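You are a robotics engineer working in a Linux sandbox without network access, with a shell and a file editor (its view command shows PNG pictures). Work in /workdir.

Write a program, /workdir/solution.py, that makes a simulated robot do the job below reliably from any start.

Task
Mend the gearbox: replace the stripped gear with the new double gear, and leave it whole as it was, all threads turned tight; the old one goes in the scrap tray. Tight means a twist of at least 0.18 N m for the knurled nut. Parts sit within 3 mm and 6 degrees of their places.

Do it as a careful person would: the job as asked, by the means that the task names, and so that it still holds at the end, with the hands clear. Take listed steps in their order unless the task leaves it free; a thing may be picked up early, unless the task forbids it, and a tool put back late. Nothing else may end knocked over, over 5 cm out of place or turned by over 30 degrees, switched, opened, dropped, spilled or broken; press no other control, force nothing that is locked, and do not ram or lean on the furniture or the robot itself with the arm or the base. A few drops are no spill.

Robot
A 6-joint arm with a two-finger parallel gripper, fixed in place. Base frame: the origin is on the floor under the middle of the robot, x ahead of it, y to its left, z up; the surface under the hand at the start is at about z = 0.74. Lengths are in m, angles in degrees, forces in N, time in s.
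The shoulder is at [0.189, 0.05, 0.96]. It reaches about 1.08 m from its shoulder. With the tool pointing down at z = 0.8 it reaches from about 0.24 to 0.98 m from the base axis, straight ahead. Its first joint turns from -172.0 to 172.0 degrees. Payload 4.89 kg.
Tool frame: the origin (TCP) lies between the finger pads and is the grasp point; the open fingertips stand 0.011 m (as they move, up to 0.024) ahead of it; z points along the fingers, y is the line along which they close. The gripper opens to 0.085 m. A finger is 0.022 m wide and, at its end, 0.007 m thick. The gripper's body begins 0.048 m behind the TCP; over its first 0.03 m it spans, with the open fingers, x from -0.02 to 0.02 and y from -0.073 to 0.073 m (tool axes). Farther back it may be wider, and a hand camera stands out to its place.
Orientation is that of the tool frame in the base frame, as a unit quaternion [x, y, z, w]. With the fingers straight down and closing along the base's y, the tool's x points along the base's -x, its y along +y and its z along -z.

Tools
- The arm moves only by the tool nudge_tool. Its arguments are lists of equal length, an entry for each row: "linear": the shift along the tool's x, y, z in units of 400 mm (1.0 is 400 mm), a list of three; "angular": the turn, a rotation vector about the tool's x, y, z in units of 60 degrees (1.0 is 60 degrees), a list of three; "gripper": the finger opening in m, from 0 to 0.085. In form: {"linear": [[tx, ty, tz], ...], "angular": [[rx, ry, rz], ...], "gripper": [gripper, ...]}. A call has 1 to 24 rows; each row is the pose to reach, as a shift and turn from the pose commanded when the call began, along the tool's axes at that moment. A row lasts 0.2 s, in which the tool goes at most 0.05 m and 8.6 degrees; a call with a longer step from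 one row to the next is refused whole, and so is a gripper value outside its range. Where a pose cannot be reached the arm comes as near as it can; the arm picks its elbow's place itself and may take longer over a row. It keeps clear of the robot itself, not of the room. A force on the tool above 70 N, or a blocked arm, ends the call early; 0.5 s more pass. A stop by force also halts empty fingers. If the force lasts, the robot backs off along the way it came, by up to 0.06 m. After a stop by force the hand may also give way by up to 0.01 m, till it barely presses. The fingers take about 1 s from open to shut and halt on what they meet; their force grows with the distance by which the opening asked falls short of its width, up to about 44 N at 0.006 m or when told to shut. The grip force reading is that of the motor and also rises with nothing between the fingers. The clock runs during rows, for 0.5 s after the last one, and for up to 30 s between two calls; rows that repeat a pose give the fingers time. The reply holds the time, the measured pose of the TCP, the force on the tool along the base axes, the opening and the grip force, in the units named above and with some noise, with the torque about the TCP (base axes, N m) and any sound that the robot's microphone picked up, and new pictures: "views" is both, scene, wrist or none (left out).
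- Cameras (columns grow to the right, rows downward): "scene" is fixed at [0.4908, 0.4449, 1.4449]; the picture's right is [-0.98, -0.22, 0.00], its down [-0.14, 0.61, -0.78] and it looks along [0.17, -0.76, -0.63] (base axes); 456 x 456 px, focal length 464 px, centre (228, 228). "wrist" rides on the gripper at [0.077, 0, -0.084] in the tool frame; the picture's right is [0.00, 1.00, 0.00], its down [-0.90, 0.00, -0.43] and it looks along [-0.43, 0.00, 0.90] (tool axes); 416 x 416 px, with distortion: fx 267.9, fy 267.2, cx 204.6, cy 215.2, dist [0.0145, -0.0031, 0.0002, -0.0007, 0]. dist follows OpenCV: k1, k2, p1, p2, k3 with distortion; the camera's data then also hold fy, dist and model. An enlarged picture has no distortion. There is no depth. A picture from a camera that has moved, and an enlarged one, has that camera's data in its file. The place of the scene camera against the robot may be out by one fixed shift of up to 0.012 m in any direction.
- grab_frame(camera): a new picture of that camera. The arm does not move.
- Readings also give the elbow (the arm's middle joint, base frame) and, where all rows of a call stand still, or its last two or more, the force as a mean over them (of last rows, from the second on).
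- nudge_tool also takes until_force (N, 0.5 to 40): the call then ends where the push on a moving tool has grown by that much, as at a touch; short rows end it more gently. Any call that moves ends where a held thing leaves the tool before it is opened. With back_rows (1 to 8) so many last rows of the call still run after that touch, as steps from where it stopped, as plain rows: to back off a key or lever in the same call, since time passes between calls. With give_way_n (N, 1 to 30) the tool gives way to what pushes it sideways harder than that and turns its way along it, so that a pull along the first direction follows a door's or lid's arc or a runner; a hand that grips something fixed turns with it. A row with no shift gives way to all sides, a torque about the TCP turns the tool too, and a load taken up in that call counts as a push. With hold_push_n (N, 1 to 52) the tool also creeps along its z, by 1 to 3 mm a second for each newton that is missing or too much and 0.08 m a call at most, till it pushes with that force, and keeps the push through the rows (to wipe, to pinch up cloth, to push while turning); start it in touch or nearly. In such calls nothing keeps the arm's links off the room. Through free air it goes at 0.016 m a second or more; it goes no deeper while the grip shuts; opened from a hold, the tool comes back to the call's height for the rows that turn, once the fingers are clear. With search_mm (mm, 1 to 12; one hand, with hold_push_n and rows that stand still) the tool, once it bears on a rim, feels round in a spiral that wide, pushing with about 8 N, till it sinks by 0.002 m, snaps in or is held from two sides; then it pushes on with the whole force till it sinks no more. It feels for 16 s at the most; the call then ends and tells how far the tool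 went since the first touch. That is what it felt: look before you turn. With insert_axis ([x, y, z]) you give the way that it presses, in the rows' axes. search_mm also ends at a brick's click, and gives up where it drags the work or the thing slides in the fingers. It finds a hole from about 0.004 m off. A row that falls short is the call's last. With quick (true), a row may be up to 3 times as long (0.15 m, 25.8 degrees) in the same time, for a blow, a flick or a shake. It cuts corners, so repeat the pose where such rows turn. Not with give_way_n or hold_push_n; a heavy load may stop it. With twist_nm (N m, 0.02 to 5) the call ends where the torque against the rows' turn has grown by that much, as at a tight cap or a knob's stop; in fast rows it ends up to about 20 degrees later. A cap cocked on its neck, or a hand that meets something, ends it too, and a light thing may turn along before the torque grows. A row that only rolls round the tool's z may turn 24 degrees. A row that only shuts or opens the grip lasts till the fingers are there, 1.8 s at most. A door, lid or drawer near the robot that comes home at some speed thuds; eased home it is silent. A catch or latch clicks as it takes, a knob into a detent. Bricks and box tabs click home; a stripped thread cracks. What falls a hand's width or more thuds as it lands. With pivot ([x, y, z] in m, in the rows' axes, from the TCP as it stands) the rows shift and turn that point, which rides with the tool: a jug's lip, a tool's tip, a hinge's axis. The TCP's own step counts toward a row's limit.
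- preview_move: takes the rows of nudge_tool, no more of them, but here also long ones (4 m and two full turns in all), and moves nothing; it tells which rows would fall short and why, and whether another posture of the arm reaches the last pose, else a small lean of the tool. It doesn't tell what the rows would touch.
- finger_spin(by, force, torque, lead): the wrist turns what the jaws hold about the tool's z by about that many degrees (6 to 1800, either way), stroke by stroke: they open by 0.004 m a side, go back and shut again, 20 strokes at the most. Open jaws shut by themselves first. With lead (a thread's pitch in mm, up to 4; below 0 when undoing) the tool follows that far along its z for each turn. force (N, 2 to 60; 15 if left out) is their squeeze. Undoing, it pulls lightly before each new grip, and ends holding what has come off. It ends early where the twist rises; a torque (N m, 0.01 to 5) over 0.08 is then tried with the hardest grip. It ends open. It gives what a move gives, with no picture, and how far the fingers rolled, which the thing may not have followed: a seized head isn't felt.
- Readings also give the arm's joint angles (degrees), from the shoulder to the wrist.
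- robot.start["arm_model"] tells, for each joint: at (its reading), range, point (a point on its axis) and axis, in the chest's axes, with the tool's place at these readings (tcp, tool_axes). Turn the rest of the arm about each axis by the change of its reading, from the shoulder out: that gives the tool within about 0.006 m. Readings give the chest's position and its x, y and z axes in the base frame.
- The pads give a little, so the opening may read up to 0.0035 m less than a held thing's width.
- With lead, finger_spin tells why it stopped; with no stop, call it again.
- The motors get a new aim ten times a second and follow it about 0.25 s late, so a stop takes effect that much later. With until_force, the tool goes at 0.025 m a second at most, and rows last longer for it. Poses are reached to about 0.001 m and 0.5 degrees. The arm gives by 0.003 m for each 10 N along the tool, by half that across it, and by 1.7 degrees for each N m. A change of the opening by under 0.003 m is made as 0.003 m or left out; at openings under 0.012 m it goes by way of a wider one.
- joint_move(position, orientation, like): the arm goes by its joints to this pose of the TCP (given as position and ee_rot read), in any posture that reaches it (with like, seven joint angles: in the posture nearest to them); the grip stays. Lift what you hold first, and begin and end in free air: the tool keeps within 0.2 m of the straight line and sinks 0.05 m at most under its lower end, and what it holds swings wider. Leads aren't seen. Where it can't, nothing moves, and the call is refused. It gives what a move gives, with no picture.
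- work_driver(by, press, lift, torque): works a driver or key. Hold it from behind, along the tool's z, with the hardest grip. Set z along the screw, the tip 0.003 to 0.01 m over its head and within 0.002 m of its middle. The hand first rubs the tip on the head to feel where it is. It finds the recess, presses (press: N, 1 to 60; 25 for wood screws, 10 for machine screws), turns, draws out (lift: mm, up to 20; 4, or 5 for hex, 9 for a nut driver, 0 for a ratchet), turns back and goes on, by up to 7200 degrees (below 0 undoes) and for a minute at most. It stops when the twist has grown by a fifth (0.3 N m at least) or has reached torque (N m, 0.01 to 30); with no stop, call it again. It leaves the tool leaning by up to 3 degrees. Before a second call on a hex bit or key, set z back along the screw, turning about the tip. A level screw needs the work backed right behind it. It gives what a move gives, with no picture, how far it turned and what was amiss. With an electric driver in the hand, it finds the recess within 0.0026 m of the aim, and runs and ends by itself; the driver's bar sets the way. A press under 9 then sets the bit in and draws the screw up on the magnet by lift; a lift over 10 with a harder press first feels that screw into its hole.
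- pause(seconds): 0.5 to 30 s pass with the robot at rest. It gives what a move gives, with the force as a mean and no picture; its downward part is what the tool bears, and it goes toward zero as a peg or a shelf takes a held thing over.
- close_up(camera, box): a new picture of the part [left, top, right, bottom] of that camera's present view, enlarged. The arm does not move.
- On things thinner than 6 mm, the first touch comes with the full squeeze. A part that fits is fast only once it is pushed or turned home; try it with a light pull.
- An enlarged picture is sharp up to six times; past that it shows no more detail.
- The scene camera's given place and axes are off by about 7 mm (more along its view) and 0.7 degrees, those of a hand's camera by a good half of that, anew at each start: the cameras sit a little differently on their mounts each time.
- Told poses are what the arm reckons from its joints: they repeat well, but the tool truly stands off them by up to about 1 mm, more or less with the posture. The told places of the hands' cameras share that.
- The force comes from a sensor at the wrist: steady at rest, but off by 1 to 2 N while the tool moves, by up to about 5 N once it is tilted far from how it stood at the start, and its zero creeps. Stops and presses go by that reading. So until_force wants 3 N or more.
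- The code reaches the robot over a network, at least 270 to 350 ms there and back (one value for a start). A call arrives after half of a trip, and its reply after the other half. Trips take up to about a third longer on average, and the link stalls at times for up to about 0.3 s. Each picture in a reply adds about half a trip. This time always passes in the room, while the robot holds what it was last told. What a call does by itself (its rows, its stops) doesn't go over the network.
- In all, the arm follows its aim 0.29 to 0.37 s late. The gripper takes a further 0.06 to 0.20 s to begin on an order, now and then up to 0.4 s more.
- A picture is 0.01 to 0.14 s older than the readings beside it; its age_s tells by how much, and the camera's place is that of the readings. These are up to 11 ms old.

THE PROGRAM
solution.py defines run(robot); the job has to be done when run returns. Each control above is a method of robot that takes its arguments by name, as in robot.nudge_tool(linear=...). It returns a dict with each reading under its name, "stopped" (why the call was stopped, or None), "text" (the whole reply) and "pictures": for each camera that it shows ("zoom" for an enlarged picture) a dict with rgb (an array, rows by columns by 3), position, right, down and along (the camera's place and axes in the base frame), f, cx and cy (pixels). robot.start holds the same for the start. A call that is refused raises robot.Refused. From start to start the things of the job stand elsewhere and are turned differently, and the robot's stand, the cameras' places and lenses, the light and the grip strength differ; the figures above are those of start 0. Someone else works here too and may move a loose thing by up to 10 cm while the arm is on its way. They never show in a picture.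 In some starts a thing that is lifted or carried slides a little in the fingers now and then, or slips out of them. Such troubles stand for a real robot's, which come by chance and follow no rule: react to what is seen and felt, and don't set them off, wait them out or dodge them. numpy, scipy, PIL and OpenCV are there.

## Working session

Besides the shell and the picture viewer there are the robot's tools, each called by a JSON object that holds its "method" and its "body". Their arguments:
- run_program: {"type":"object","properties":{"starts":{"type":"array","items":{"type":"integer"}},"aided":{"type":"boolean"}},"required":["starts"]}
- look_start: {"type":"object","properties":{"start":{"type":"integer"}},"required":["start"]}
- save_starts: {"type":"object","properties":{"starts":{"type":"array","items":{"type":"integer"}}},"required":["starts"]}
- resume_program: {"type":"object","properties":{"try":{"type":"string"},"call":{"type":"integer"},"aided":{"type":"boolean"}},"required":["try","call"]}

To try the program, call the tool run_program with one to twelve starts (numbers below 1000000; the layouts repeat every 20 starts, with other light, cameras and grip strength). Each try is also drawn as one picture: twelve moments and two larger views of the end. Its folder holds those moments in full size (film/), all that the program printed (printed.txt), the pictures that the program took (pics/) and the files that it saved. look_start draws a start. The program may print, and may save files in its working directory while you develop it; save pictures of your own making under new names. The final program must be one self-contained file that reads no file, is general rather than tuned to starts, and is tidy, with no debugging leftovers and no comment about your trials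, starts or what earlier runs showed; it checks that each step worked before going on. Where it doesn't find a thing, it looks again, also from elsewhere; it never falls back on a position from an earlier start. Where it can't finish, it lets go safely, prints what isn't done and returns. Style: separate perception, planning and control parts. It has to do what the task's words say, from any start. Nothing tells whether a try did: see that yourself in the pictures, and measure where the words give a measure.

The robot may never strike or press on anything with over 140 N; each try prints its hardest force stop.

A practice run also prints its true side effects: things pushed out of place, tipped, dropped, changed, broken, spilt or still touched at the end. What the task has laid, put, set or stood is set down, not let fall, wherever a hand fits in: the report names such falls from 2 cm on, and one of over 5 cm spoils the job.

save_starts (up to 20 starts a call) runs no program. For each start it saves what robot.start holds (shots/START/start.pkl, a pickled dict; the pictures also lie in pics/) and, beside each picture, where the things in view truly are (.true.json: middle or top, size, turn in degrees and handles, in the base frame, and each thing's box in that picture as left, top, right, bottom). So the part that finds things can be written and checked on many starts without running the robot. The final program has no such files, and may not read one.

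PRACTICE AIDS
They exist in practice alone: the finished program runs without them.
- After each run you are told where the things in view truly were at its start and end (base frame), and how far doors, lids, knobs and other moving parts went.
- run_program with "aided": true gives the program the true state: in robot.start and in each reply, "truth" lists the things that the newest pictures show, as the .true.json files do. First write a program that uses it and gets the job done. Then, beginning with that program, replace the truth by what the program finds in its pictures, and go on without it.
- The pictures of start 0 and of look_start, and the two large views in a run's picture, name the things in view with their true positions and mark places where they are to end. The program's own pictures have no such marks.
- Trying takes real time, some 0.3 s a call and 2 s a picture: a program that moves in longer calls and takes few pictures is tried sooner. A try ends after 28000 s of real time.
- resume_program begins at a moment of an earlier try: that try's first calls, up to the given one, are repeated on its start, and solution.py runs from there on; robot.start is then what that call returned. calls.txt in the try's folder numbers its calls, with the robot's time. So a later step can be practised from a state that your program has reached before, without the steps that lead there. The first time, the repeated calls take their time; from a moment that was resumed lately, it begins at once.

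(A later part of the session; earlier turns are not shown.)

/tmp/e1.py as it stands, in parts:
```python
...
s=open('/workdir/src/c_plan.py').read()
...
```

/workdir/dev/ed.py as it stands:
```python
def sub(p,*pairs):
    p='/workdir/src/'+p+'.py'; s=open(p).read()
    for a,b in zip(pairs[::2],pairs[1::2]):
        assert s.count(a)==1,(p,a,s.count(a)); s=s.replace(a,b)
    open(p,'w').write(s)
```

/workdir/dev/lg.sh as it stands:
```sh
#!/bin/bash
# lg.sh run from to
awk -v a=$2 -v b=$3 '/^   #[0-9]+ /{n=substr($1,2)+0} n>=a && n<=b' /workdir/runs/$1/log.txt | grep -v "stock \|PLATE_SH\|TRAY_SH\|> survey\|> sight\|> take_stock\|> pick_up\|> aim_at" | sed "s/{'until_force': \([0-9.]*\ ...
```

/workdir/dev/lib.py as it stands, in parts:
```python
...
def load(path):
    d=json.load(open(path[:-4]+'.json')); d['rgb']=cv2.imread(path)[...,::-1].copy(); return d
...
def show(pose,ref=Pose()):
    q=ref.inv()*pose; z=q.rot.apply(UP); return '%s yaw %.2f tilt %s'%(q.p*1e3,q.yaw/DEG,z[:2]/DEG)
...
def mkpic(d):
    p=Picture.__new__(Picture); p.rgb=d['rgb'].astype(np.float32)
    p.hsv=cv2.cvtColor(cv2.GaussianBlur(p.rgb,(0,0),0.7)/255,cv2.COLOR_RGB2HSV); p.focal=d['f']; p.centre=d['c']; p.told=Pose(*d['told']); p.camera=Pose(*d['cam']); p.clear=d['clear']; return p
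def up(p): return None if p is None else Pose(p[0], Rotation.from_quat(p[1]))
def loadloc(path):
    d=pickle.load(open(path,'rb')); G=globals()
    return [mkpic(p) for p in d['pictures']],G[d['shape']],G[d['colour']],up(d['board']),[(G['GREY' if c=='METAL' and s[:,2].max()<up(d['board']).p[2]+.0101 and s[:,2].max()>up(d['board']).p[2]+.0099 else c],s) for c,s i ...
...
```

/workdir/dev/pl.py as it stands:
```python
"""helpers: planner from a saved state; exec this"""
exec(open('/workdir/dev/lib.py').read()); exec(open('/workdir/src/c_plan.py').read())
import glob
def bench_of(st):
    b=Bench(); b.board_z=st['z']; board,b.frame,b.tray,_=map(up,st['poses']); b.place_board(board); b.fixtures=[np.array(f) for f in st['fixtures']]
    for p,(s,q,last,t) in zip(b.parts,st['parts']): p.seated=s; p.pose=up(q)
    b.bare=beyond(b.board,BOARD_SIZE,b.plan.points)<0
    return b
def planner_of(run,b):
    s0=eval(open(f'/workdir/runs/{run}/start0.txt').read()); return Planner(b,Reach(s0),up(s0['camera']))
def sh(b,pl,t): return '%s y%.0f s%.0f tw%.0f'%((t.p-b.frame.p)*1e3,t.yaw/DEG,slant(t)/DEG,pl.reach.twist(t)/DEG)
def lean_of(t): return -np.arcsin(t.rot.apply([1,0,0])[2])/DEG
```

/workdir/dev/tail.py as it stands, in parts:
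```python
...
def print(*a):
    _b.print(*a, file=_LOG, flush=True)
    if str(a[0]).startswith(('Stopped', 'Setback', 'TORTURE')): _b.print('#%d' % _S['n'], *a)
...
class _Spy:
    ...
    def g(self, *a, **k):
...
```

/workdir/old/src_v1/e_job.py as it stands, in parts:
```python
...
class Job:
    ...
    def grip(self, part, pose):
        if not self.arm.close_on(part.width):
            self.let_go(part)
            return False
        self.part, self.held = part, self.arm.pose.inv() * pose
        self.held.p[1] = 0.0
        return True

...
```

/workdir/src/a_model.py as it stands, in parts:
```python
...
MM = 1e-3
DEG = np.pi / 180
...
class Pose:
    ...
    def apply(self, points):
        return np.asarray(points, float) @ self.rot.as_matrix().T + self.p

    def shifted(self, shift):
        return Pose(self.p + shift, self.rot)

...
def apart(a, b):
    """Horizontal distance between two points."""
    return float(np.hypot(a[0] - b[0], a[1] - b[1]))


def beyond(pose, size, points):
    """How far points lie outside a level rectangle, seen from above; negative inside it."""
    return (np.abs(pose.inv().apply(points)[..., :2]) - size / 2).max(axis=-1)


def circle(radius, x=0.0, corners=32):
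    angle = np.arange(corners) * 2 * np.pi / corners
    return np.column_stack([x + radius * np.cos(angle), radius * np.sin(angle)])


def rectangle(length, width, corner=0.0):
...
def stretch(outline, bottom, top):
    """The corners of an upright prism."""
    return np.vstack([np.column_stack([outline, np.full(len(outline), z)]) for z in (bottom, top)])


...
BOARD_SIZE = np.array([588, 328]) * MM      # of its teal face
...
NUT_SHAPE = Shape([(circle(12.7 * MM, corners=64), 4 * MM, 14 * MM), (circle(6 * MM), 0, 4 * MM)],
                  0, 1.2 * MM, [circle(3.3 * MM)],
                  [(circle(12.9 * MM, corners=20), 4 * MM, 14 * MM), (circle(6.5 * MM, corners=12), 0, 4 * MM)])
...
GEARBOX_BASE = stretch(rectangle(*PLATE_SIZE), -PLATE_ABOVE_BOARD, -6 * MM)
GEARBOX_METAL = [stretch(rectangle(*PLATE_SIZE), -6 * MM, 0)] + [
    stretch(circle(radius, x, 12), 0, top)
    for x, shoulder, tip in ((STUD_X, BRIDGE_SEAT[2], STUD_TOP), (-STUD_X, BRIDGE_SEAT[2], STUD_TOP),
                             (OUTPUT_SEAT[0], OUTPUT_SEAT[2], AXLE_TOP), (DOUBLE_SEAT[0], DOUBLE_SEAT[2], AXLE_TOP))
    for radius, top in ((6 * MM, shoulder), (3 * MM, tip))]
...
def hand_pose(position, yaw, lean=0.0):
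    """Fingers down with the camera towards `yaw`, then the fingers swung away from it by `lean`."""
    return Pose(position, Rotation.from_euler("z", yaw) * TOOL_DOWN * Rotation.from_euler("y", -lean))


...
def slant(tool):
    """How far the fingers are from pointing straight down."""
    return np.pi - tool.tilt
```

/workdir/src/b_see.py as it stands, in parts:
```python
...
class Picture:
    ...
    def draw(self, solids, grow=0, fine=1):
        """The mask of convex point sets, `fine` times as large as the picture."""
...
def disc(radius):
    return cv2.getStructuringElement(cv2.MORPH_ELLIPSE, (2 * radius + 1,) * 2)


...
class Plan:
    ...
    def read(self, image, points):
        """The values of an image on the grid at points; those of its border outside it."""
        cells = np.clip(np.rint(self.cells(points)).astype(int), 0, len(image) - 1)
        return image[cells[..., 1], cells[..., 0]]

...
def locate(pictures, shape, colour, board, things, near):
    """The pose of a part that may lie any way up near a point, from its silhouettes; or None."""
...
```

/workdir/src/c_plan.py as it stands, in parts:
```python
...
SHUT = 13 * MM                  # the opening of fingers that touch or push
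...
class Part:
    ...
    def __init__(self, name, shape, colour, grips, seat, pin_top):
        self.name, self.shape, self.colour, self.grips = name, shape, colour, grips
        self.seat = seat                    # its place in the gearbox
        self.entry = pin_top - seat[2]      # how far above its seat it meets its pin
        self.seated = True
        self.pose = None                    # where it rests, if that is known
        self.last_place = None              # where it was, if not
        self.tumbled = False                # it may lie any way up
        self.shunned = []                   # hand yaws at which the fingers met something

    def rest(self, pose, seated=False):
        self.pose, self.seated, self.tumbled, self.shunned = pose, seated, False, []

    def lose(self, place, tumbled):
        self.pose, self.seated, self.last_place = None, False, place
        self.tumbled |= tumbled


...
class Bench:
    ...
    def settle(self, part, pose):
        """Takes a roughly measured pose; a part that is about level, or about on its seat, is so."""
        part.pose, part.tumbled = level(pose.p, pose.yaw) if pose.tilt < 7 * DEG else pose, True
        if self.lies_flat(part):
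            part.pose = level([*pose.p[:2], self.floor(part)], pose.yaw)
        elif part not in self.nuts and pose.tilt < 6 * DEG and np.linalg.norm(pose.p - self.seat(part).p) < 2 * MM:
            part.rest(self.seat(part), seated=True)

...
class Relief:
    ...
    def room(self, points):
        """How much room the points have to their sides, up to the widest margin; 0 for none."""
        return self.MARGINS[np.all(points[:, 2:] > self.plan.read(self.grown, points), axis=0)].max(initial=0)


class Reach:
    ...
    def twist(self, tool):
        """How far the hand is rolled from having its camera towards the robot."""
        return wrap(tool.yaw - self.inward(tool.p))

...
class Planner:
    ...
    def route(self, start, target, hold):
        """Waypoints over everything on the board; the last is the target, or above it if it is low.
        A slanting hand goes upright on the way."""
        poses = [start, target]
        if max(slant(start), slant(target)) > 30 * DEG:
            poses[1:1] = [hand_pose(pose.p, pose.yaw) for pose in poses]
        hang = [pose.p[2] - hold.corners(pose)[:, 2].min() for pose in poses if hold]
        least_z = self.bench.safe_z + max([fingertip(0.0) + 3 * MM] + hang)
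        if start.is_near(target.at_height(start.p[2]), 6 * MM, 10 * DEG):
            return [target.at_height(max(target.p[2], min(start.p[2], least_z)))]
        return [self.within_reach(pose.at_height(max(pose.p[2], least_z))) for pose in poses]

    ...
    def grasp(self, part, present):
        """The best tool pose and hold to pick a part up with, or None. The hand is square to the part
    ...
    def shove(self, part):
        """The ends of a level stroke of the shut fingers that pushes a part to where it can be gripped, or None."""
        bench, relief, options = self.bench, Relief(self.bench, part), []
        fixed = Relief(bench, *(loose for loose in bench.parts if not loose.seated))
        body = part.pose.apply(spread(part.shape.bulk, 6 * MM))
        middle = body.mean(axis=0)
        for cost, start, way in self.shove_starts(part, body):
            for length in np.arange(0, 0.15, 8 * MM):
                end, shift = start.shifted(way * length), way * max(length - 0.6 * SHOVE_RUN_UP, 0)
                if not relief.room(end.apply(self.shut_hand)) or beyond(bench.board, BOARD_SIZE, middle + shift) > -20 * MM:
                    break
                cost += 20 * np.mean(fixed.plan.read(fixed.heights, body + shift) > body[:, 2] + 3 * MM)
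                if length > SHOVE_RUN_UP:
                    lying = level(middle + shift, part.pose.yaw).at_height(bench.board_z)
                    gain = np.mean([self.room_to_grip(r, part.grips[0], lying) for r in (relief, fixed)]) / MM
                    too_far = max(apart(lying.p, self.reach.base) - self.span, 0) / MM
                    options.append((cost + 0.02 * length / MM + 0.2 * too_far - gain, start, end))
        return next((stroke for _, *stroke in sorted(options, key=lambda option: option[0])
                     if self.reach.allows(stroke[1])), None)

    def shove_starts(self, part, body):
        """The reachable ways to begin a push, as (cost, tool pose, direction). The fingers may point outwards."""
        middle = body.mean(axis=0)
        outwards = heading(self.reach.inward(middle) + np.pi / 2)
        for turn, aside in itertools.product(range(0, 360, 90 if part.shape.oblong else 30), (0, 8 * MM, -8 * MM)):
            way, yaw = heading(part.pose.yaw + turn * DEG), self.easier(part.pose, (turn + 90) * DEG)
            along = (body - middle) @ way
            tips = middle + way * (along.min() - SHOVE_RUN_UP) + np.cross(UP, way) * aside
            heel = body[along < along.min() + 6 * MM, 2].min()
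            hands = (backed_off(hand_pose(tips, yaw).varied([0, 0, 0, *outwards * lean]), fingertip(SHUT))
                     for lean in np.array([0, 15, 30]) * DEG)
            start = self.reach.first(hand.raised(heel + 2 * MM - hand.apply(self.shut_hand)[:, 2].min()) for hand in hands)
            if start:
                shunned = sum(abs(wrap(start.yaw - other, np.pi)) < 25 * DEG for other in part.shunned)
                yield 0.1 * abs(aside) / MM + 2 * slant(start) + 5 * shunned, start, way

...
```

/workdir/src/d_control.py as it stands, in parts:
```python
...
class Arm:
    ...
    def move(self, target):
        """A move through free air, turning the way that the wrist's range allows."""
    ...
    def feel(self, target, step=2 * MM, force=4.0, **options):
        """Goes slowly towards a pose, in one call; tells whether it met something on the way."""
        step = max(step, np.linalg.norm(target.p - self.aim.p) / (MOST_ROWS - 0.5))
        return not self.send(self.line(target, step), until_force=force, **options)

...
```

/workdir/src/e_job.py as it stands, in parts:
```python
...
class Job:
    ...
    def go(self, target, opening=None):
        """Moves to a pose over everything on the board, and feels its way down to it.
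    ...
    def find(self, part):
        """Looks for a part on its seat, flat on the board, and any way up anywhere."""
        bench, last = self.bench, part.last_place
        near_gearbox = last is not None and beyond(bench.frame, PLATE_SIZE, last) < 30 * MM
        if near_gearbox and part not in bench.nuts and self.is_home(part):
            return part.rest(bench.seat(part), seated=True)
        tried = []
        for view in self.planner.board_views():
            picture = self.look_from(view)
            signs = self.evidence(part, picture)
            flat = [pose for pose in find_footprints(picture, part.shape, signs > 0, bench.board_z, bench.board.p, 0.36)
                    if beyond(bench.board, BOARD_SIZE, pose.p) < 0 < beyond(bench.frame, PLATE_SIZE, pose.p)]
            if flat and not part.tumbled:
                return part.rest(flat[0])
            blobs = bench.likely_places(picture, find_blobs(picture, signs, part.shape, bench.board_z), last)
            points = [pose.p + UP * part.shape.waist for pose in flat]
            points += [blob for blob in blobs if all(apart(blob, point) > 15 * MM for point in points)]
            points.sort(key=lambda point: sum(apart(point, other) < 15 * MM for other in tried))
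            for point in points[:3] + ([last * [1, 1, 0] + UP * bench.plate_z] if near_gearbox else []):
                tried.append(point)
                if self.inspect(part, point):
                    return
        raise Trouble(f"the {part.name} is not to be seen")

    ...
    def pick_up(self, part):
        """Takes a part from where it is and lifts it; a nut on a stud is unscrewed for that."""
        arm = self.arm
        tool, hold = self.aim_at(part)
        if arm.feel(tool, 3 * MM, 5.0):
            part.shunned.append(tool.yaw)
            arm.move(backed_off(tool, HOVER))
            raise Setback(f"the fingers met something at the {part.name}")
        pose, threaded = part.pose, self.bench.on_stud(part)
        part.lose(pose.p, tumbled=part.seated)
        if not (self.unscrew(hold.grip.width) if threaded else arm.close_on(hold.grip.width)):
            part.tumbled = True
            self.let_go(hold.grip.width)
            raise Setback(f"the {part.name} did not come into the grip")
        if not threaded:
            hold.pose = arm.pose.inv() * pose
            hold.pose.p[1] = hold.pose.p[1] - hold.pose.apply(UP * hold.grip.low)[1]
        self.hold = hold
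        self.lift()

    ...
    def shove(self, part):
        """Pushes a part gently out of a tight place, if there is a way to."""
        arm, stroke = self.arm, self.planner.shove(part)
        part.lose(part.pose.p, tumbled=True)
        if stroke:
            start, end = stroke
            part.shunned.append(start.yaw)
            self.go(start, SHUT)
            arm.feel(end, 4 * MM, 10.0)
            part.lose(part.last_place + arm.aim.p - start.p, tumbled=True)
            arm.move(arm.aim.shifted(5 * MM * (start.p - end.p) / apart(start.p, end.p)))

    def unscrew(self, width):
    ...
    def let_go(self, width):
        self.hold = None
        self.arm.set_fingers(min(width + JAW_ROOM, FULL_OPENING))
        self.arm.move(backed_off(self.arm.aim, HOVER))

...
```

```bash
cd /workdir && python3 - <<'E'
exec(open('/workdir/dev/ed.py').read())
sub('c_plan',
'''                if not relief.room(end.apply(self.shut_hand)) or beyond(bench.board, BOARD_SIZE, middle + shift) > -20 * MM:
                    break
                cost += 20 * np.mean(fixed.plan.read(fixed.heights, body + shift) > body[:, 2] + 3 * MM)
''','''                hand = end.apply(self.shut_hand)
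                if not (fixed if length else relief).room(hand) or beyond(bench.board, BOARD_SIZE, middle + shift) > -20 * MM:
                    break
                cost += 20 * np.mean(fixed.plan.read(fixed.heights, body + shift) > body[:, 2] + 3 * MM)
                cost += 0.3 * (not relief.room(hand))       # it brushes another loose part
''',
'''        A slanting hand goes upright on the way."""
        poses = [start, target]
        if max(slant(start), slant(target)) > 30 * DEG:
''','''        A hand that slants much, or has to turn far, goes upright on the way."""
        poses, turn = [start, target], abs(self.reach.twist(target) - self.reach.twist(start))
        if max(slant(start), slant(target)) > (30 * DEG if turn < 100 * DEG else 3 * DEG):
''',
'''        self.shunned = []                   # hand yaws at which the fingers met something

    def rest(self, pose, seated=False):
        self.pose, self.seated, self.tumbled, self.shunned = pose, seated, False, []
''','''        self.shunned = []                   # hand yaws at which the fingers met something
        self.misses = []                    # places where it seemed to be, but could not be had

    def rest(self, pose, seated=False):
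        self.pose, self.seated, self.tumbled, self.shunned, self.misses = pose, seated, False, [], []
''')
sub('e_job','        tried = []\n        for view','        tried = list(part.misses)\n        for view',
'''            part.tumbled = True
            self.let_go(hold.grip.width)
''','''            part.tumbled = True
            part.misses.append(pose.p)
            self.let_go(hold.grip.width)
''',
'''        if stroke:
            start, end = stroke
            part.shunned.append(start.yaw)
            self.go(start, SHUT)
            arm.feel(end, 4 * MM, 10.0)
            part.lose(part.last_place + arm.aim.p - start.p, tumbled=True)
            arm.move(arm.aim.shifted(5 * MM * (start.p - end.p) / apart(start.p, end.p)))
''','''        if stroke is None:
            return part.misses.append(part.last_place)
        start, end = stroke
        part.shunned.append(start.yaw)
        self.go(start, SHUT)
        arm.feel(end, 4 * MM, 10.0)
        part.lose(part.last_place + arm.aim.p - start.p, tumbled=True)
        arm.move(arm.aim.shifted(5 * MM * (start.p - end.p) / apart(start.p, end.p)))
''')
E
cat > dev/t18.py <<'E'
"""t18.py run:loc ... : plan grasp/shove from a located pose"""
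exec(open('/workdir/dev/pl.py').read())
for a in sys.argv[1:]:
    run,i=a.split(':'); f=f'/workdir/runs/{run}/loc{int(i):03d}.pkl'; L=loadloc(f); d=pickle.load(open(f,'rb')); b=bench_of(d['state']); pl=planner_of(run,b)
    part=[p for p in b.parts if p.pose is None and p.colour is L[2]][0]; pose=locate(*L[:6]); b.settle(part,pose)
    t0=time.time(); g=pl.grasp(part,hand_pose([.6,-.4,1],np.pi)); s=pl.shove(part)
    print(a,part.name,show(part.pose,b.frame),'| grasp',g and sh(b,pl,g[0]),'| shove',s and (sh(b,pl,s[0]),(s[1].p-s[0].p)*1e3),'%.1fs'%(time.time()-t0))
E
python3 dev/t18.py 026_start26:3 026_start26:4 026_start26:5 026_start26:7 026_start26:10 026_start31:1 026_start31:4 026_start22:3 026_start27:1 026_start27:2 026_start27:3
```

```text
026_start26:3 bearing bridge [ -9.51  44.77 -27.05] yaw 179.49 tilt [ 0.29 32.45] | grasp None | shove ('[ 52.99 -98.79  -8.5 ] y179 s0 tw45', array([ 0.42, 32.  ,  0.  ])) 2.3s
026_start26:4 bearing bridge [-31.09  47.19 -35.  ] yaw 177.92 tilt [0. 0.] | grasp [49.99 99.89 -8.87] y-92 s0 tw124 | shove None 3.4s
026_start26:5 bearing bridge [-31.08  47.16 -35.  ] yaw 177.93 tilt [0. 0.] | grasp None | shove None 3.5s
026_start26:7 bearing bridge [-31.15  47.36 -35.  ] yaw 177.93 tilt [0. 0.] | grasp None | shove None 3.6s
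026_start26:10 bearing bridge [-52.91  49.53 -35.  ] yaw 177.92 tilt [0. 0.] | grasp None | shove ('[ 53.35 -55.46  -8.53] y178 s0 tw42', array([ 1.26, 31.98,  0.  ])) 3.9s
026_start31:1 knurled nut [ 82.04  30.48 -22.32] yaw -161.20 tilt [54.23 18.46] | grasp [  38.   -104.44   -7.34] y109 s19 tw-24 | shove None 1.1s
026_start31:4 bearing bridge [ 23.57  63.86 -35.  ] yaw 179.98 tilt [0. 0.] | grasp None | shove ('[63.79 84.46 -8.53] y180 s0 tw35', array([  0., -48.,   0.])) 4.4s
026_start22:3 bearing bridge [  3.35  71.89 -27.2 ] yaw 179.85 tilt [ -0.29 -33.07] | grasp None | shove ('[ 62.13 104.88  -9.16] y180 s0 tw32', array([  0., -64.,   0.])) 3.6s
026_start27:1 bearing bridge [ 30.99  60.32 -35.  ] yaw 179.80 tilt [0. 0.] | grasp [  60.43 -101.3    -9.55] y-90 s4 tw144 | shove ('[60.35 77.22 -8.53] y180 s0 tw44', array([  0., -40.,   0.])) 4.6s
026_start27:2 bearing bridge [-190.53  -48.87  -35.  ] yaw -179.44 tilt [0. 0.] | grasp [-48.63 124.37 -10.37] y-89 s0 tw140 | shove ('[-51.   298.35  -8.53] y-179 s0 tw33', array([  0.42, -32.  ,   0.  ])) 1.4s
026_start27:3 bearing bridge [-187.07  -48.76  -35.  ] yaw -179.43 tilt [0. 0.] | grasp [-48.51 123.92 -10.37] y-89 s0 tw140 | shove ('[-50.84 294.9   -8.53] y-179 s0 tw33', array([  0.52, -40.  ,   0.  ])) 1.4s
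```

```bash
cd /workdir && python3 - <<'E'
exec(open('/workdir/dev/ed.py').read())
sub('c_plan',
'''        for turn, aside in itertools.product(range(0, 360, 90 if part.shape.oblong else 30), (0, 8 * MM, -8 * MM)):
''','''        step, widest = (90, 16) if part.shape.oblong else (30, 8)
        for turn, aside in itertools.product(range(0, 360, step), np.arange(-widest, widest + 1, 8) * MM):
''')
E
python3 dev/t18.py 026_start26:3 026_start26:4 026_start26:5 026_start26:7 026_start26:10 026_start31:4 026_start22:3; ls runs/026_start31/state* | head -4; cat dev/build.py; bash dev/lg.sh 026_start31 30 42
```

```text
026_start26:3 bearing bridge [ -9.51  44.77 -27.05] yaw 179.49 tilt [ 0.29 32.45] | grasp None | shove ('[ 52.99 -98.79  -8.5 ] y179 s0 tw45', array([ 0.42, 32.  ,  0.  ])) 2.6s
026_start26:4 bearing bridge [-31.09  47.19 -35.  ] yaw 177.92 tilt [0. 0.] | grasp [49.99 99.89 -8.87] y-92 s0 tw124 | shove ('[ 58.94 -77.59  -8.53] y178 s0 tw42', array([ 1.57, 39.97,  0.  ])) 3.8s
026_start26:5 bearing bridge [-31.08  47.16 -35.  ] yaw 177.93 tilt [0. 0.] | grasp None | shove ('[ 58.92 -77.61  -8.53] y178 s0 tw42', array([ 1.26, 31.98,  0.  ])) 3.7s
026_start26:7 bearing bridge [-31.15  47.36 -35.  ] yaw 177.93 tilt [0. 0.] | grasp None | shove ('[ 59.12 -77.54  -8.53] y178 s0 tw42', array([ 1.57, 39.97,  0.  ])) 3.8s
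026_start26:10 bearing bridge [-52.91  49.53 -35.  ] yaw 177.92 tilt [0. 0.] | grasp None | shove ('[ 53.35 -55.46  -8.53] y178 s0 tw42', array([ 1.26, 31.98,  0.  ])) 4.0s
026_start31:4 bearing bridge [ 23.57  63.86 -35.  ] yaw 179.98 tilt [0. 0.] | grasp None | shove ('[63.79 84.46 -8.53] y180 s0 tw35', array([  0., -48.,   0.])) 4.5s
026_start22:3 bearing bridge [  3.35  71.89 -27.2 ] yaw 179.85 tilt [ -0.29 -33.07] | grasp None | shove ('[ 62.13 104.88  -9.16] y180 s0 tw32', array([  0., -64.,   0.])) 4.1s
runs/026_start31/state021.txt
runs/026_start31/state036.txt
runs/026_start31/state084.txt
runs/026_start31/state093.txt
"""build.py [dev] [stop=N] [resume=runs/xxx:call] [extra=file]"""
import sys
s=''.join(open(f'/workdir/src/{n}.py').read() for n in('a_model','b_see','c_plan','d_control','e_job'))
a=dict(x.split('=') if '=' in x else (x,1) for x in sys.argv[1:])
if 'dev' in a:
    s+=open('/workdir/dev/tail.py').read()
    if 'stop' in a: s+=f"\nSTOP={a['stop']}\n"
    if 'resume' in a:
        run,i=a['resume'].split(':'); st=open(f'/workdir/{run}/state{int(i):03d}.txt').read()
        s+=f"\nRESUME={st}\nSTART0={open(f'/workdir/{run}/start0.txt').read()}\n"
    if 'extra' in a: s+=open(a['extra']).read()
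open('/workdir/solution.py','w').write(s)
 #30 t135 finge {'by': -720, 'force': 30, 'torque': 1.0, 'lead': -1.0} -> [ 585. -573.1 846.8] yaw120.5 s0 F[-0.07 0.37 0.28] o38.5 fingers rolled: -720.0 | strokes: 6
 TRUE knurled nut (0.585, -0.573, 0.827) -90.0 0 rel [ 0. 0. 20.]
 #31 t204 finge {'by': -720, 'force': 30, 'torque': 1.0, 'lead': -1.0} -> [ 585.2 -573.1 849.7] yaw119.7 s1 F[-0.06 0.31 0.21] o38.5 fingers rolled: -720.0 | strokes: 6
 TRUE knurled nut (0.585, -0.573, 0.829) -91.0 0 rel [ 1. -0. 21.]
 #32 t273 finge {'by': -720, 'force': 30, 'torque': 1.0, 'lead': -1.0} -> [ 584.6 -572.8 852.3] yaw119.5 s2 F[0.26 0.49 0.22] o38.5 fingers rolled: -720.0 | strokes: 6
 TRUE knurled nut (0.585, -0.573, 0.831) -92.0 0 rel [ 0. 0. 21.]
 #33 t282 finge {'by': -720, 'force': 30, 'torque': 1.0, 'lead': -1.0} -> [ 584.1 -571.9 857.7] yaw-90.5 s1 F[ 0.1 0.3 -0.2] o25.5 fingers rolled: -150.0 | strokes: 2 | s
 TRUE knurled nut (0.585, -0.573, 0.836) 58.0 3 rel [ 1. -1. 22.]
 > lift
 #34 t284 u7.0g3 -> [ 583.9 -571.9 858.7] yaw-90.5 s1 F[-0.3 0.3 -0.4] o25.5 
 TRUE knurled nut (0.585, -0.573, 0.837) 58.0 3 rel [ 1. -1. 22.]
 > set_down 
 #35 t285 -> [ 584.4 -572.1 867.3] yaw-90.5 s1 F[ 0.2 0.3 -0.2] o25.5 
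 TRUE knurled nut (0.585, -0.573, 0.846) 58.0 3 rel [ 1. -0. 21.]
 #36 t289 -> [ 614.5 -603.5 867. ] yaw-169.2 s1 F[-0.08 0.37 0.3 ] o33.3 
 TRUE knurled nut (0.617, -0.588, 0.763) 20.0 90 
TORTURE drop knurled nut from 89 mm rel [104. 31.]
Setback: the part has left the fingers.
 #37 t293 -> [ 584.1 -507.4 875.8] yaw90.3 s0 F[ 0.5 -0.4 0.6] o85.1 
 #39 t297 -> [ 580.2 -500.2 1135.6] yaw-180.0 s0 F[ 0.4 0.8 -0.1] o85.1 
 > find knurled nut
 #41 t299 -> [ 580.2 -500.2 1135.5] yaw179.9 s0 F[ 0.2 0.7 -0.2] o85.1 
 > inspect knurled nut 
```

```bash
cd /workdir; for r in runs/026_*; do echo "$r: $(grep "^Setback" $r/log.txt | sed 's/Setback: //' | cut -c1-60| sort | uniq -c | tr '\n' ' ' | tr -s ' ' | cut -c1-330)"; done; python3 dev/build.py dev resume=runs/026_start31:36
```

```text
runs/026_start20:  1 the knurled nut did not come into the grip. 1 the part has left the fingers. 
runs/026_start21:  1 the knurled nut lay where the hand could not grip it. 4 the part has left the fingers. 
runs/026_start22:  1 the bearing bridge lay where the hand could not grip it. 4 the part has left the fingers. 
runs/026_start23:  1 the fingers met something at the bearing bridge. 3 the part has left the fingers. 
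runs/026_start24:  2 the part has left the fingers. 
runs/026_start25:  1 the new double gear did not come into the grip. 4 the part has left the fingers. 
runs/026_start26:  8 the bearing bridge lay where the hand could not grip it. 1 the knurled nut does not lie as it did. 4 the part has left the fingers. 
runs/026_start27:  4 the part has left the fingers. 
runs/026_start28:  1 the arm did not get where it was sent (out of reach). 1 the arm did not get where it was sent (stopped in row 2: the 6 the part has left the fingers. 
runs/026_start29:  1 the part has left the fingers. 
runs/026_start30:  4 the part has left the fingers. 
runs/026_start31:  1 the bearing bridge lay where the hand could not grip it. 7 the knurled nut did not come into the grip. 5 the knurled nut lay where the hand could not grip it. 4 the part has left the fingers. 
```

{"method": "resume_program", "body": {"try": "026_start31", "call": 36, "aided": true}}

```text
start 31: the program ran to its end; ended at 1640 s after 496 calls; force stops 0; side effects: none; picture: runs/027_start31/film.png
truly, at the start (base frame, m): double gear middle [0.692, -0.683, 0.76], turned 82.0 degrees; output gear middle [0.585, -0.533, 0.811], turned -90.0 degrees; bearing bridge middle [0.585, -0.5, 0.814], turned -90.0 degrees; knurled nut middle [0.585, -0.427, 0.825], turned -90.0 degrees; knurled nut middle [0.585, -0.573, 0.825], turned -90.0 degrees; stripped gear middle [0.585, -0.496, 0.798], turned -90.0 degrees; scrap tray top [0.61, -0.295, 0.754], turned -90.0 degrees; control knob middle [0.691, 0.037, 0.752], turned -90.0 degrees; control knob middle [0.691, 0.093, 0.752], turned -90.0 degrees; fuse middle [0.745, 0.028, 0.753], turned -90.0 degrees; relay middle [0.757, 0.093,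 0.761], turned -75.0 degrees; fuse middle [0.787, 0.028, 0.753], turned -90.0 degrees; relay middle [0.819, 0.093, 0.761], turned -165.0 degrees; fuse middle [0.829, 0.028, 0.753], turned -90.0 degrees; gearbox leaflet middle [0.891, -0.213, 0.873], turned -92.0 degrees; scrap tray middle [0.61, -0.295, 0.763], turned -90.0 degrees
truly, at the end (base frame, m): double gear middle [0.585, -0.496, 0.798], turned -132.0 degrees; output gear middle [0.585, -0.532, 0.811], turned -60.0 degrees; bearing bridge middle [0.585, -0.5, 0.814], turned -90.0 degrees; knurled nut middle [0.678, -0.425, 0.757], turned 0.0 degrees; knurled nut middle [0.617, -0.588, 0.763], turned 20.0 degrees; stripped gear middle [0.611, -0.294, 0.764], turned 90.0 degrees; scrap tray top [0.61, -0.295, 0.754], turned -90.0 degrees; gearbox frame middle [0.585, -0.5, 0.788], turned -90.0 degrees; gearbox project board middle [0.595, -0.5, 0.749], turned -90.0 degrees; hand towel middle [0.877, -0.592, 0.757], its own corners [[0.939, -0.569, 0.743], [0.97, -0.714, 0.744], [0.906, -0.597, 0.774], [0.835, -0.446, 0.743]], 39% lying open; blue cloth middle [0.846, -0.813, 0.761], its own corners [[0.879, -0.789, 0.775], [0.854, -0.854, 0.741], [0.899, -0.773, 0.778], [0.862, -0.729, 0.741]], 24% lying open; scrap tray middle [0.61, -0.295, 0.763], turned -90.0 degrees
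truly, parts that move: motor pinion turns from 0 (shut) to 360 (open) degrees: -0 at the start, -0 to -0 on the way, 0 at the end
#531 Stopped: the knurled nut is not to be seen. Not done: fit the bridge; fit and tighten the first nut; fit and tighten the second nut; leave the stripped gear in the scrap tray.
real 1304 calls 532 t 1639.5
```

```bash
cd /workdir && grep -n "loc[0-9]* #\|Setback\|Stopped\|Done\|> find\|stock knurled" runs/027_start31/log.txt | cut -c1-170 | head -90
```

```text
16:  > find knurled nut
23:    loc1 #50 NUT_SHAPE near [ 782.09 -565.37  760.23] -> None mid None (2.6 s)
31:    loc2 #59 NUT_SHAPE near [ 614.59 -603.92  785.23] -> [ 613.88 -581.47  762.72] yaw -71.25 tilt 90.7 to -71 mid [ 616.13 -588.1   762.63] (2.6 s)
33:    stock knurled nut [ 613.88 -581.47  762.72] yaw -71.25 tilt 90.7 to -71 tumbled
35:Done: take off the first nut.
74:  > find knurled nut
81:    loc3 #87 NUT_SHAPE near [ 776.42 -539.58  760.23] -> None mid None (3.3 s)
89:    loc4 #96 NUT_SHAPE near [ 791.85 -618.37  760.23] -> None mid None (3.2 s)
99:    loc5 #107 NUT_SHAPE near [ 613.88 -581.47  785.23] -> None mid None (2.5 s)
108:    loc6 #118 NUT_SHAPE near [ 580.78 -415.48  800.23] -> None mid None (2.4 s)
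116:    loc7 #127 NUT_SHAPE near [ 774.31 -517.42  760.23] -> None mid None (2.3 s)
124:    loc8 #136 NUT_SHAPE near [ 613.88 -581.47  785.23] -> [ 613.85 -581.43  762.72] yaw -70.50 tilt 90.7 to -70 mid [ 616.19 -588.03  762.63] (3.2 s)
126:    stock knurled nut [ 613.85 -581.43  762.72] yaw -70.50 tilt 90.7 to -70 tumbled
127:    stock knurled nut [ 678.39 -425.15  750.23] yaw 179.77 tilt 0.0 to 0 
129:Done: take off the second nut.
163:  > find knurled nut
169:    loc9 #161 NUT_SHAPE near [ 783.5  -808.01  760.23] -> None mid None (2.1 s)
175:    loc10 #167 NUT_SHAPE near [ 783.71 -829.73  760.23] -> None mid None (2.1 s)
185:    loc11 #178 NUT_SHAPE near [ 613.85 -581.43  785.23] -> [ 613.86 -581.43  762.91] yaw -70.50 tilt 90.8 to -70 mid [ 616.2  -588.03  762.82] (2.8 s)
187:    stock knurled nut [ 613.86 -581.43  762.91] yaw -70.50 tilt 90.8 to -70 tumbled
188:    stock knurled nut [ 678.39 -425.15  750.23] yaw 179.77 tilt 0.0 to 0 
191:Done: take off the bridge.
225:  > find knurled nut
231:    loc12 #202 NUT_SHAPE near [ 784.87 -827.44  760.23] -> None mid None (2.0 s)
241:    loc13 #213 NUT_SHAPE near [ 613.86 -581.43  785.23] -> [ 613.99 -581.39  762.6 ] yaw 108.43 tilt 90.0 to -71 mid [ 616.24 -588.02  762.6 ] (2.6 s)
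243:    stock knurled nut [ 613.99 -581.39  762.6 ] yaw 108.43 tilt 90.0 to -71 tumbled
244:    stock knurled nut [ 678.39 -425.15  750.23] yaw 179.77 tilt 0.0 to 0 
248:Done: take off the output gear.
283:  > find knurled nut
289:    loc14 #238 NUT_SHAPE near [ 784.62 -807.84  760.23] -> None mid None (2.0 s)
299:    loc15 #249 NUT_SHAPE near [ 613.99 -581.39  785.23] -> [ 613.59 -581.52  762.79] yaw -80.54 tilt 90.0 to -69 mid [ 616.1  -588.05  762.79] (3.0 s)
301:    stock knurled nut [ 613.59 -581.52  762.79] yaw -80.54 tilt 90.0 to -69 tumbled
302:    stock knurled nut [ 678.39 -425.15  750.23] yaw 179.77 tilt 0.0 to 0 
307:Done: put the stripped gear in the scrap tray.
344:  > find knurled nut
350:    loc16 #278 NUT_SHAPE near [ 784.1  -813.    760.23] -> None mid None (2.3 s)
356:    loc17 #284 NUT_SHAPE near [ 783.9  -827.85  760.23] -> None mid None (2.2 s)
366:    loc18 #295 NUT_SHAPE near [ 613.59 -581.52  785.23] -> [ 613.86 -581.48  762.6 ] yaw -53.13 tilt 90.0 to -70 mid [ 616.28 -588.05  762.6 ] (2.9 s)
368:    stock knurled nut [ 613.86 -581.48  762.6 ] yaw -53.13 tilt 90.0 to -70 tumbled
369:    stock knurled nut [ 678.39 -425.15  750.23] yaw 179.77 tilt 0.0 to 0 
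419:  > find knurled nut
425:    loc19 #327 NUT_SHAPE near [ 784.21 -805.2   760.23] -> None mid None (2.2 s)
431:    loc20 #333 NUT_SHAPE near [ 782.79 -827.55  760.23] -> None mid None (2.1 s)
441:    loc21 #344 NUT_SHAPE near [ 613.86 -581.48  785.23] -> [ 613.87 -581.48  762.84] yaw -70.50 tilt 91.5 to -71 mid [ 616.21 -588.08  762.66] (3.0 s)
443:  > find new double gear
447:    stock knurled nut [ 613.87 -581.48  762.84] yaw -70.50 tilt 91.5 to -71 tumbled
448:    stock knurled nut [ 678.39 -425.15  750.23] yaw 179.77 tilt 0.0 to 0 
452:Done: fit the new gear.
498:  > find knurled nut
506:    loc22 #378 NUT_SHAPE near [ 613.87 -581.48  785.23] -> [ 613.92 -581.45  762.6 ] yaw 97.13 tilt 90.0 to -72 mid [ 616.08 -588.1   762.6 ] (2.8 s)
508:  > find output gear
512:    stock knurled nut [ 613.92 -581.45  762.6 ] yaw 97.13 tilt 90.0 to -72 tumbled
513:    stock knurled nut [ 678.39 -425.15  750.23] yaw 179.77 tilt 0.0 to 0 
516:Done: fit the output gear.
560:  > find knurled nut
567:    loc23 #411 NUT_SHAPE near [ 782.23 -562.18  760.23] -> None mid None (2.9 s)
575:    loc24 #420 NUT_SHAPE near [ 613.92 -581.45  785.23] -> None mid None (3.0 s)
584:    loc25 #431 NUT_SHAPE near [ 578.69 -415.93  800.23] -> None mid None (2.8 s)
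592:    loc26 #440 NUT_SHAPE near [ 771.45 -513.56  760.23] -> None mid None (2.9 s)
600:    loc27 #449 NUT_SHAPE near [ 613.92 -581.45  785.23] -> None mid None (3.2 s)
612:    loc28 #463 NUT_SHAPE near [ 570.1  -569.37  800.23] -> None mid None (2.9 s)
620:    loc29 #472 NUT_SHAPE near [ 570.48 -454.79  800.23] -> None mid None (2.8 s)
628:    loc30 #480 NUT_SHAPE near [ 781.15 -832.    760.23] -> None mid None (2.0 s)
638:    loc31 #491 NUT_SHAPE near [ 613.92 -581.45  785.23] -> None mid None (3.2 s)
647:    loc32 #502 NUT_SHAPE near [ 785.8  -585.8   760.23] -> None mid None (2.9 s)
656:    loc33 #512 NUT_SHAPE near [ 794.24 -624.1   760.23] -> None mid None (3.0 s)
665:    loc34 #522 NUT_SHAPE near [ 773.33 -511.09  760.23] -> None mid None (2.9 s)
673:    loc35 #531 NUT_SHAPE near [ 613.92 -581.45  785.23] -> None mid None (3.2 s)
675:Stopped: the knurled nut is not to be seen. Not done: fit the bridge; fit and tighten the first nut; fit and tighten the second nut; leave the stripped gear in the sc
```

```bash
cd /workdir && cat > dev/t19.py <<'E'
exec(open('/workdir/dev/lib.py').read())
import glob
feet=[stretch(circle(9*MM,corners=16)+[sx*77*MM,sy*29*MM],-35*MM,-6*MM) for sx in(1,-1) for sy in (1,-1)]
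motor=stretch(rectangle(46*MM,46*MM)+[-40*MM,0],-35*MM,-6*MM)
seen=set()
for f in sorted(glob.glob('/workdir/runs/0*/loc*.pkl')):
    run=f.split('/')[3]
    if sum(r==run for r,_ in seen)>=2 or run[:3] in('027',) or 'start31' in run: continue
    d=pickle.load(open(f,'rb'))
    if 'state' not in d: continue
    fr=up(d['state']['poses'][1]); S=[];N=[]
    for q in d['pictures']:
        p=mkpic(q); 
        m=p.draw([fr.apply(GEARBOX_BASE)])&~p.draw([fr.apply(s) for s in feet+[motor]+GEARBOX_METAL]+[s for c,s in d['things'] if not(c=='BLACK' and len(s)==8)],grow=4)&p.clear
        S.append(p.hsv[m])
        if d['shape']=='NUT_SHAPE' and d['pose']:
            m=p.draw([up(d['pose']).apply(s) for s in NUT_SHAPE.bulk]).astype(np.uint8); N.append(p.hsv[cv2.erode(m,disc(4))>0])
    S=np.vstack(S); out=''
    if len(S)>800:
        D=S[S[:,2]<.2]; out+=' shade n%d dark %.2f sat %s grey %.3f'%(len(S),len(D)/len(S),np.percentile(D[:,1],[2,10,50]) if len(D)>20 else '',np.mean((S[:,1]<.33)&(S[:,2]<.53)))
    if N:
        N=np.vstack(N); D=N[N[:,2]<.2]; out+=' | nut tilt %.0f dark %.2f sat %s grey %.2f'%(up(d['pose']).tilt/DEG,len(D)/len(N),np.percentile(D[:,1],[10,50,90]) if len(D)>20 else '',np.mean(N[:,1]<.33))
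    if out: seen.add((run,f)); print(run,f[-7:-4],out)
E
python3 dev/t19.py | head -70
```

```text
015_start13 001  shade n27172 dark 0.47 sat [0.44 0.48 0.59] grey 0.000
015_start3 001  shade n8255 dark 0.96 sat [0.41 0.44 0.55] grey 0.000
015_start4 001  shade n45603 dark 0.79 sat [0.48 0.52 0.6 ] grey 0.000 | nut tilt 100 dark 0.00 sat [0.49 0.55 0.59] grey 0.93
016_start0 001  shade n1750 dark 0.42 sat [0.53 0.57 0.6 ] grey 0.000 | nut tilt 1 dark 0.26 sat [0.28 0.44 0.52] grey 0.77
016_start0 002  shade n33620 dark 0.17 sat [0.47 0.49 0.54] grey 0.000
016_start1 001  shade n2889 dark 0.29 sat [0.48 0.51 0.54] grey 0.000 | nut tilt 0 dark 0.27 sat [0.22 0.46 0.55] grey 0.77
016_start1 002  shade n19808 dark 0.69 sat [0.45 0.48 0.53] grey 0.000 | nut tilt 179 dark 0.36 sat [0.06 0.29 0.58] grey 0.83
016_start10 002  shade n9635 dark 0.22 sat [0.55 0.56 0.6 ] grey 0.000
016_start11 002  shade n24066 dark 0.17 sat [0.53 0.55 0.63] grey 0.000
016_start11 003  shade n6265 dark 0.06 sat [0.51 0.52 0.55] grey 0.000
016_start15 001  shade n6489 dark 0.80 sat [0.49 0.5  0.56] grey 0.000
016_start15 002  shade n6732 dark 0.78 sat [0.49 0.5  0.56] grey 0.000
016_start16 001  shade n9162 dark 0.15 sat [0.57 0.58 0.61] grey 0.000
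016_start16 002  shade n9369 dark 0.16 sat [0.58 0.59 0.63] grey 0.000
016_start2 001  shade n15014 dark 0.81 sat [0.42 0.44 0.48] grey 0.000 | nut tilt 179 dark 0.32 sat [0.04 0.32 0.47] grey 0.85
016_start2 002  | nut tilt 180 dark 0.22 sat [0.04 0.24 0.43] grey 0.93
016_start5 001  | nut tilt 179 dark 0.65 sat [0.13 0.22 0.59] grey 0.72
016_start5 002  shade n7146 dark 0.96 sat [0.58 0.6  0.65] grey 0.000
016_start6 001  shade n1349 dark 0.90 sat [0.43 0.46 0.53] grey 0.000 | nut tilt 180 dark 0.38 sat [0.05 0.29 0.45] grey 0.84
016_start6 002  shade n10039 dark 0.46 sat [0.43 0.47 0.57] grey 0.011
016_start7 001  shade n13874 dark 0.63 sat [0.52 0.54 0.6 ] grey 0.000 | nut tilt 2 dark 0.20 sat [0.25 0.35 0.42] grey 0.87
016_start8 002  shade n37298 dark 0.06 sat [0.47 0.49 0.53] grey 0.000
016_start8 003  shade n11874 dark 0.74 sat [0.38 0.44 0.58] grey 0.013
017_start1 001  shade n10751 dark 0.76 sat [0.48 0.52 0.6 ] grey 0.000
017_start1 002  shade n7330 dark 0.81 sat [0.48 0.52 0.58] grey 0.000 | nut tilt 1 dark 0.27 sat [0.23 0.42 0.58] grey 0.79
017_start12 001  shade n5919 dark 0.33 sat [0.46 0.5  0.56] grey 0.000
017_start12 002  shade n8679 dark 0.49 sat [0.41 0.49 0.58] grey 0.000
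017_start13 001  shade n6005 dark 0.38 sat [0.19 0.37 0.53] grey 0.091
017_start13 002  shade n6063 dark 0.37 sat [0.23 0.38 0.52] grey 0.088
017_start17 001  shade n14117 dark 0.74 sat [0.45 0.48 0.54] grey 0.000 | nut tilt 0 dark 0.30 sat [0.09 0.22 0.32] grey 0.98
017_start17 002  | nut tilt 2 dark 0.28 sat [0.28 0.42 0.56] grey 0.77
017_start18 001  shade n13088 dark 0.24 sat [0.55 0.57 0.64] grey 0.001 | nut tilt 1 dark 0.26 sat [0.34 0.48 0.64] grey 0.76
017_start18 002  shade n17352 dark 0.71 sat [0.52 0.54 0.58] grey 0.000 | nut tilt 0 dark 0.25 sat [0.19 0.28 0.4 ] grey 0.92
017_start2 001  shade n9024 dark 0.46 sat [0.41 0.45 0.5 ] grey 0.004
017_start2 002  shade n3659 dark 0.29 sat [0.46 0.48 0.53] grey 0.000
017_start3 001  shade n9655 dark 0.66 sat [0.35 0.42 0.59] grey 0.007
017_start3 002  shade n8281 dark 0.50 sat [0.37 0.41 0.55] grey 0.022
017_start4 001  shade n9217 dark 0.71 sat [0.5  0.54 0.61] grey 0.000
017_start4 002  shade n6952 dark 0.49 sat [0.52 0.55 0.61] grey 0.000
017_start5 001  shade n13746 dark 0.88 sat [0.53 0.55 0.59] grey 0.003 | nut tilt 2 dark 0.27 sat [0.14 0.33 0.45] grey 0.87
017_start5 002  shade n6789 dark 0.96 sat [0.58 0.63 0.67] grey 0.000
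017_start6 001  | nut tilt 179 dark 0.36 sat [0.08 0.34 0.53] grey 0.81
017_start6 002  shade n10105 dark 0.95 sat [0.47 0.5  0.57] grey 0.000 | nut tilt 0 dark 0.28 sat [0.2  0.37 0.49] grey 0.81
017_start8 001  shade n7486 dark 0.69 sat [0.41 0.48 0.58] grey 0.002
017_start8 002  shade n7467 dark 0.67 sat [0.43 0.48 0.58] grey 0.007
018_start24 001  shade n5027 dark 0.43 sat [0.56 0.58 0.61] grey 0.000
018_start27 001  shade n4658 dark 0.42 sat [0.54 0.56 0.58] grey 0.000 | nut tilt 0 dark 0.27 sat [0.33 0.45 0.61] grey 0.75
019_start32 001  shade n1494 dark 0.36 sat [0.51 0.53 0.56] grey 0.000 | nut tilt 0 dark 0.29 sat [0.17 0.34 0.5 ] grey 0.84
019_start42 001  shade n22541 dark 0.92 sat [0.4  0.43 0.51] grey 0.000
019_start42 002  shade n21198 dark 0.95 sat [0.39 0.44 0.5 ] grey 0.000
020_start42 001  | nut tilt 2 dark 0.27 sat [0.08 0.23 0.38] grey 0.95
021_start45 001  shade n11380 dark 0.82 sat [0.49 0.52 0.57] grey 0.000
021_start53 001  shade n8456 dark 0.20 sat [0.52 0.54 0.57] grey 0.000 | nut tilt 174 dark 0.29 sat [0.29 0.43 0.53] grey 0.75
021_start53 002  | nut tilt 90 dark 0.56 sat [0.18 0.32 0.4 ] grey 0.74
022_start63 001  shade n6724 dark 0.81 sat [0.53 0.56 0.62] grey 0.000 | nut tilt 0 dark 0.25 sat [0.24 0.41 0.51] grey 0.79
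022_start66 001  shade n3530 dark 0.00 sat  grey 0.000
026_start20 001  | nut tilt 2 dark 0.25 sat [0.23 0.39 0.48] grey 0.80
026_start20 002  shade n16983 dark 0.81 sat [0.51 0.54 0.58] grey 0.000 | nut tilt 1 dark 0.26 sat [0.21 0.41 0.53] grey 0.79
026_start21 001  shade n11573 dark 0.93 sat [0.41 0.48 0.6 ] grey 0.001
026_start21 002  shade n25789 dark 0.37 sat [0.5  0.54 0.64] grey 0.000 | nut tilt 48 dark 0.51 sat [0.03 0.23 0.32] grey 0.96
026_start22 001  shade n7287 dark 0.17 sat [0.54 0.57 0.63] grey 0.000
026_start22 002  shade n7596 dark 0.17 sat [0.53 0.56 0.63] grey 0.000
026_start23 001  shade n7918 dark 0.23 sat [0.51 0.54 0.58] grey 0.000
026_start23 002  shade n16178 dark 0.02 sat [0.52 0.52 0.57] grey 0.000
026_start24 001  shade n2678 dark 0.76 sat [0.53 0.55 0.57] grey 0.000 | nut tilt 0 dark 0.27 sat [0.29 0.4  0.53] grey 0.78
026_start24 002  shade n9267 dark 0.87 sat [0.56 0.59 0.65] grey 0.000
026_start25 002  shade n35150 dark 0.52 sat [0.61 0.63 0.7 ] grey 0.000
026_start25 003  shade n20004 dark 0.48 sat [0.61 0.63 0.69] grey 0.000
026_start26 002  shade n20921 dark 0.65 sat [0.44 0.47 0.54] grey 0.000
026_start26 003  shade n10177 dark 0.42 sat [0.11 0.43 0.57] grey 0.107
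```

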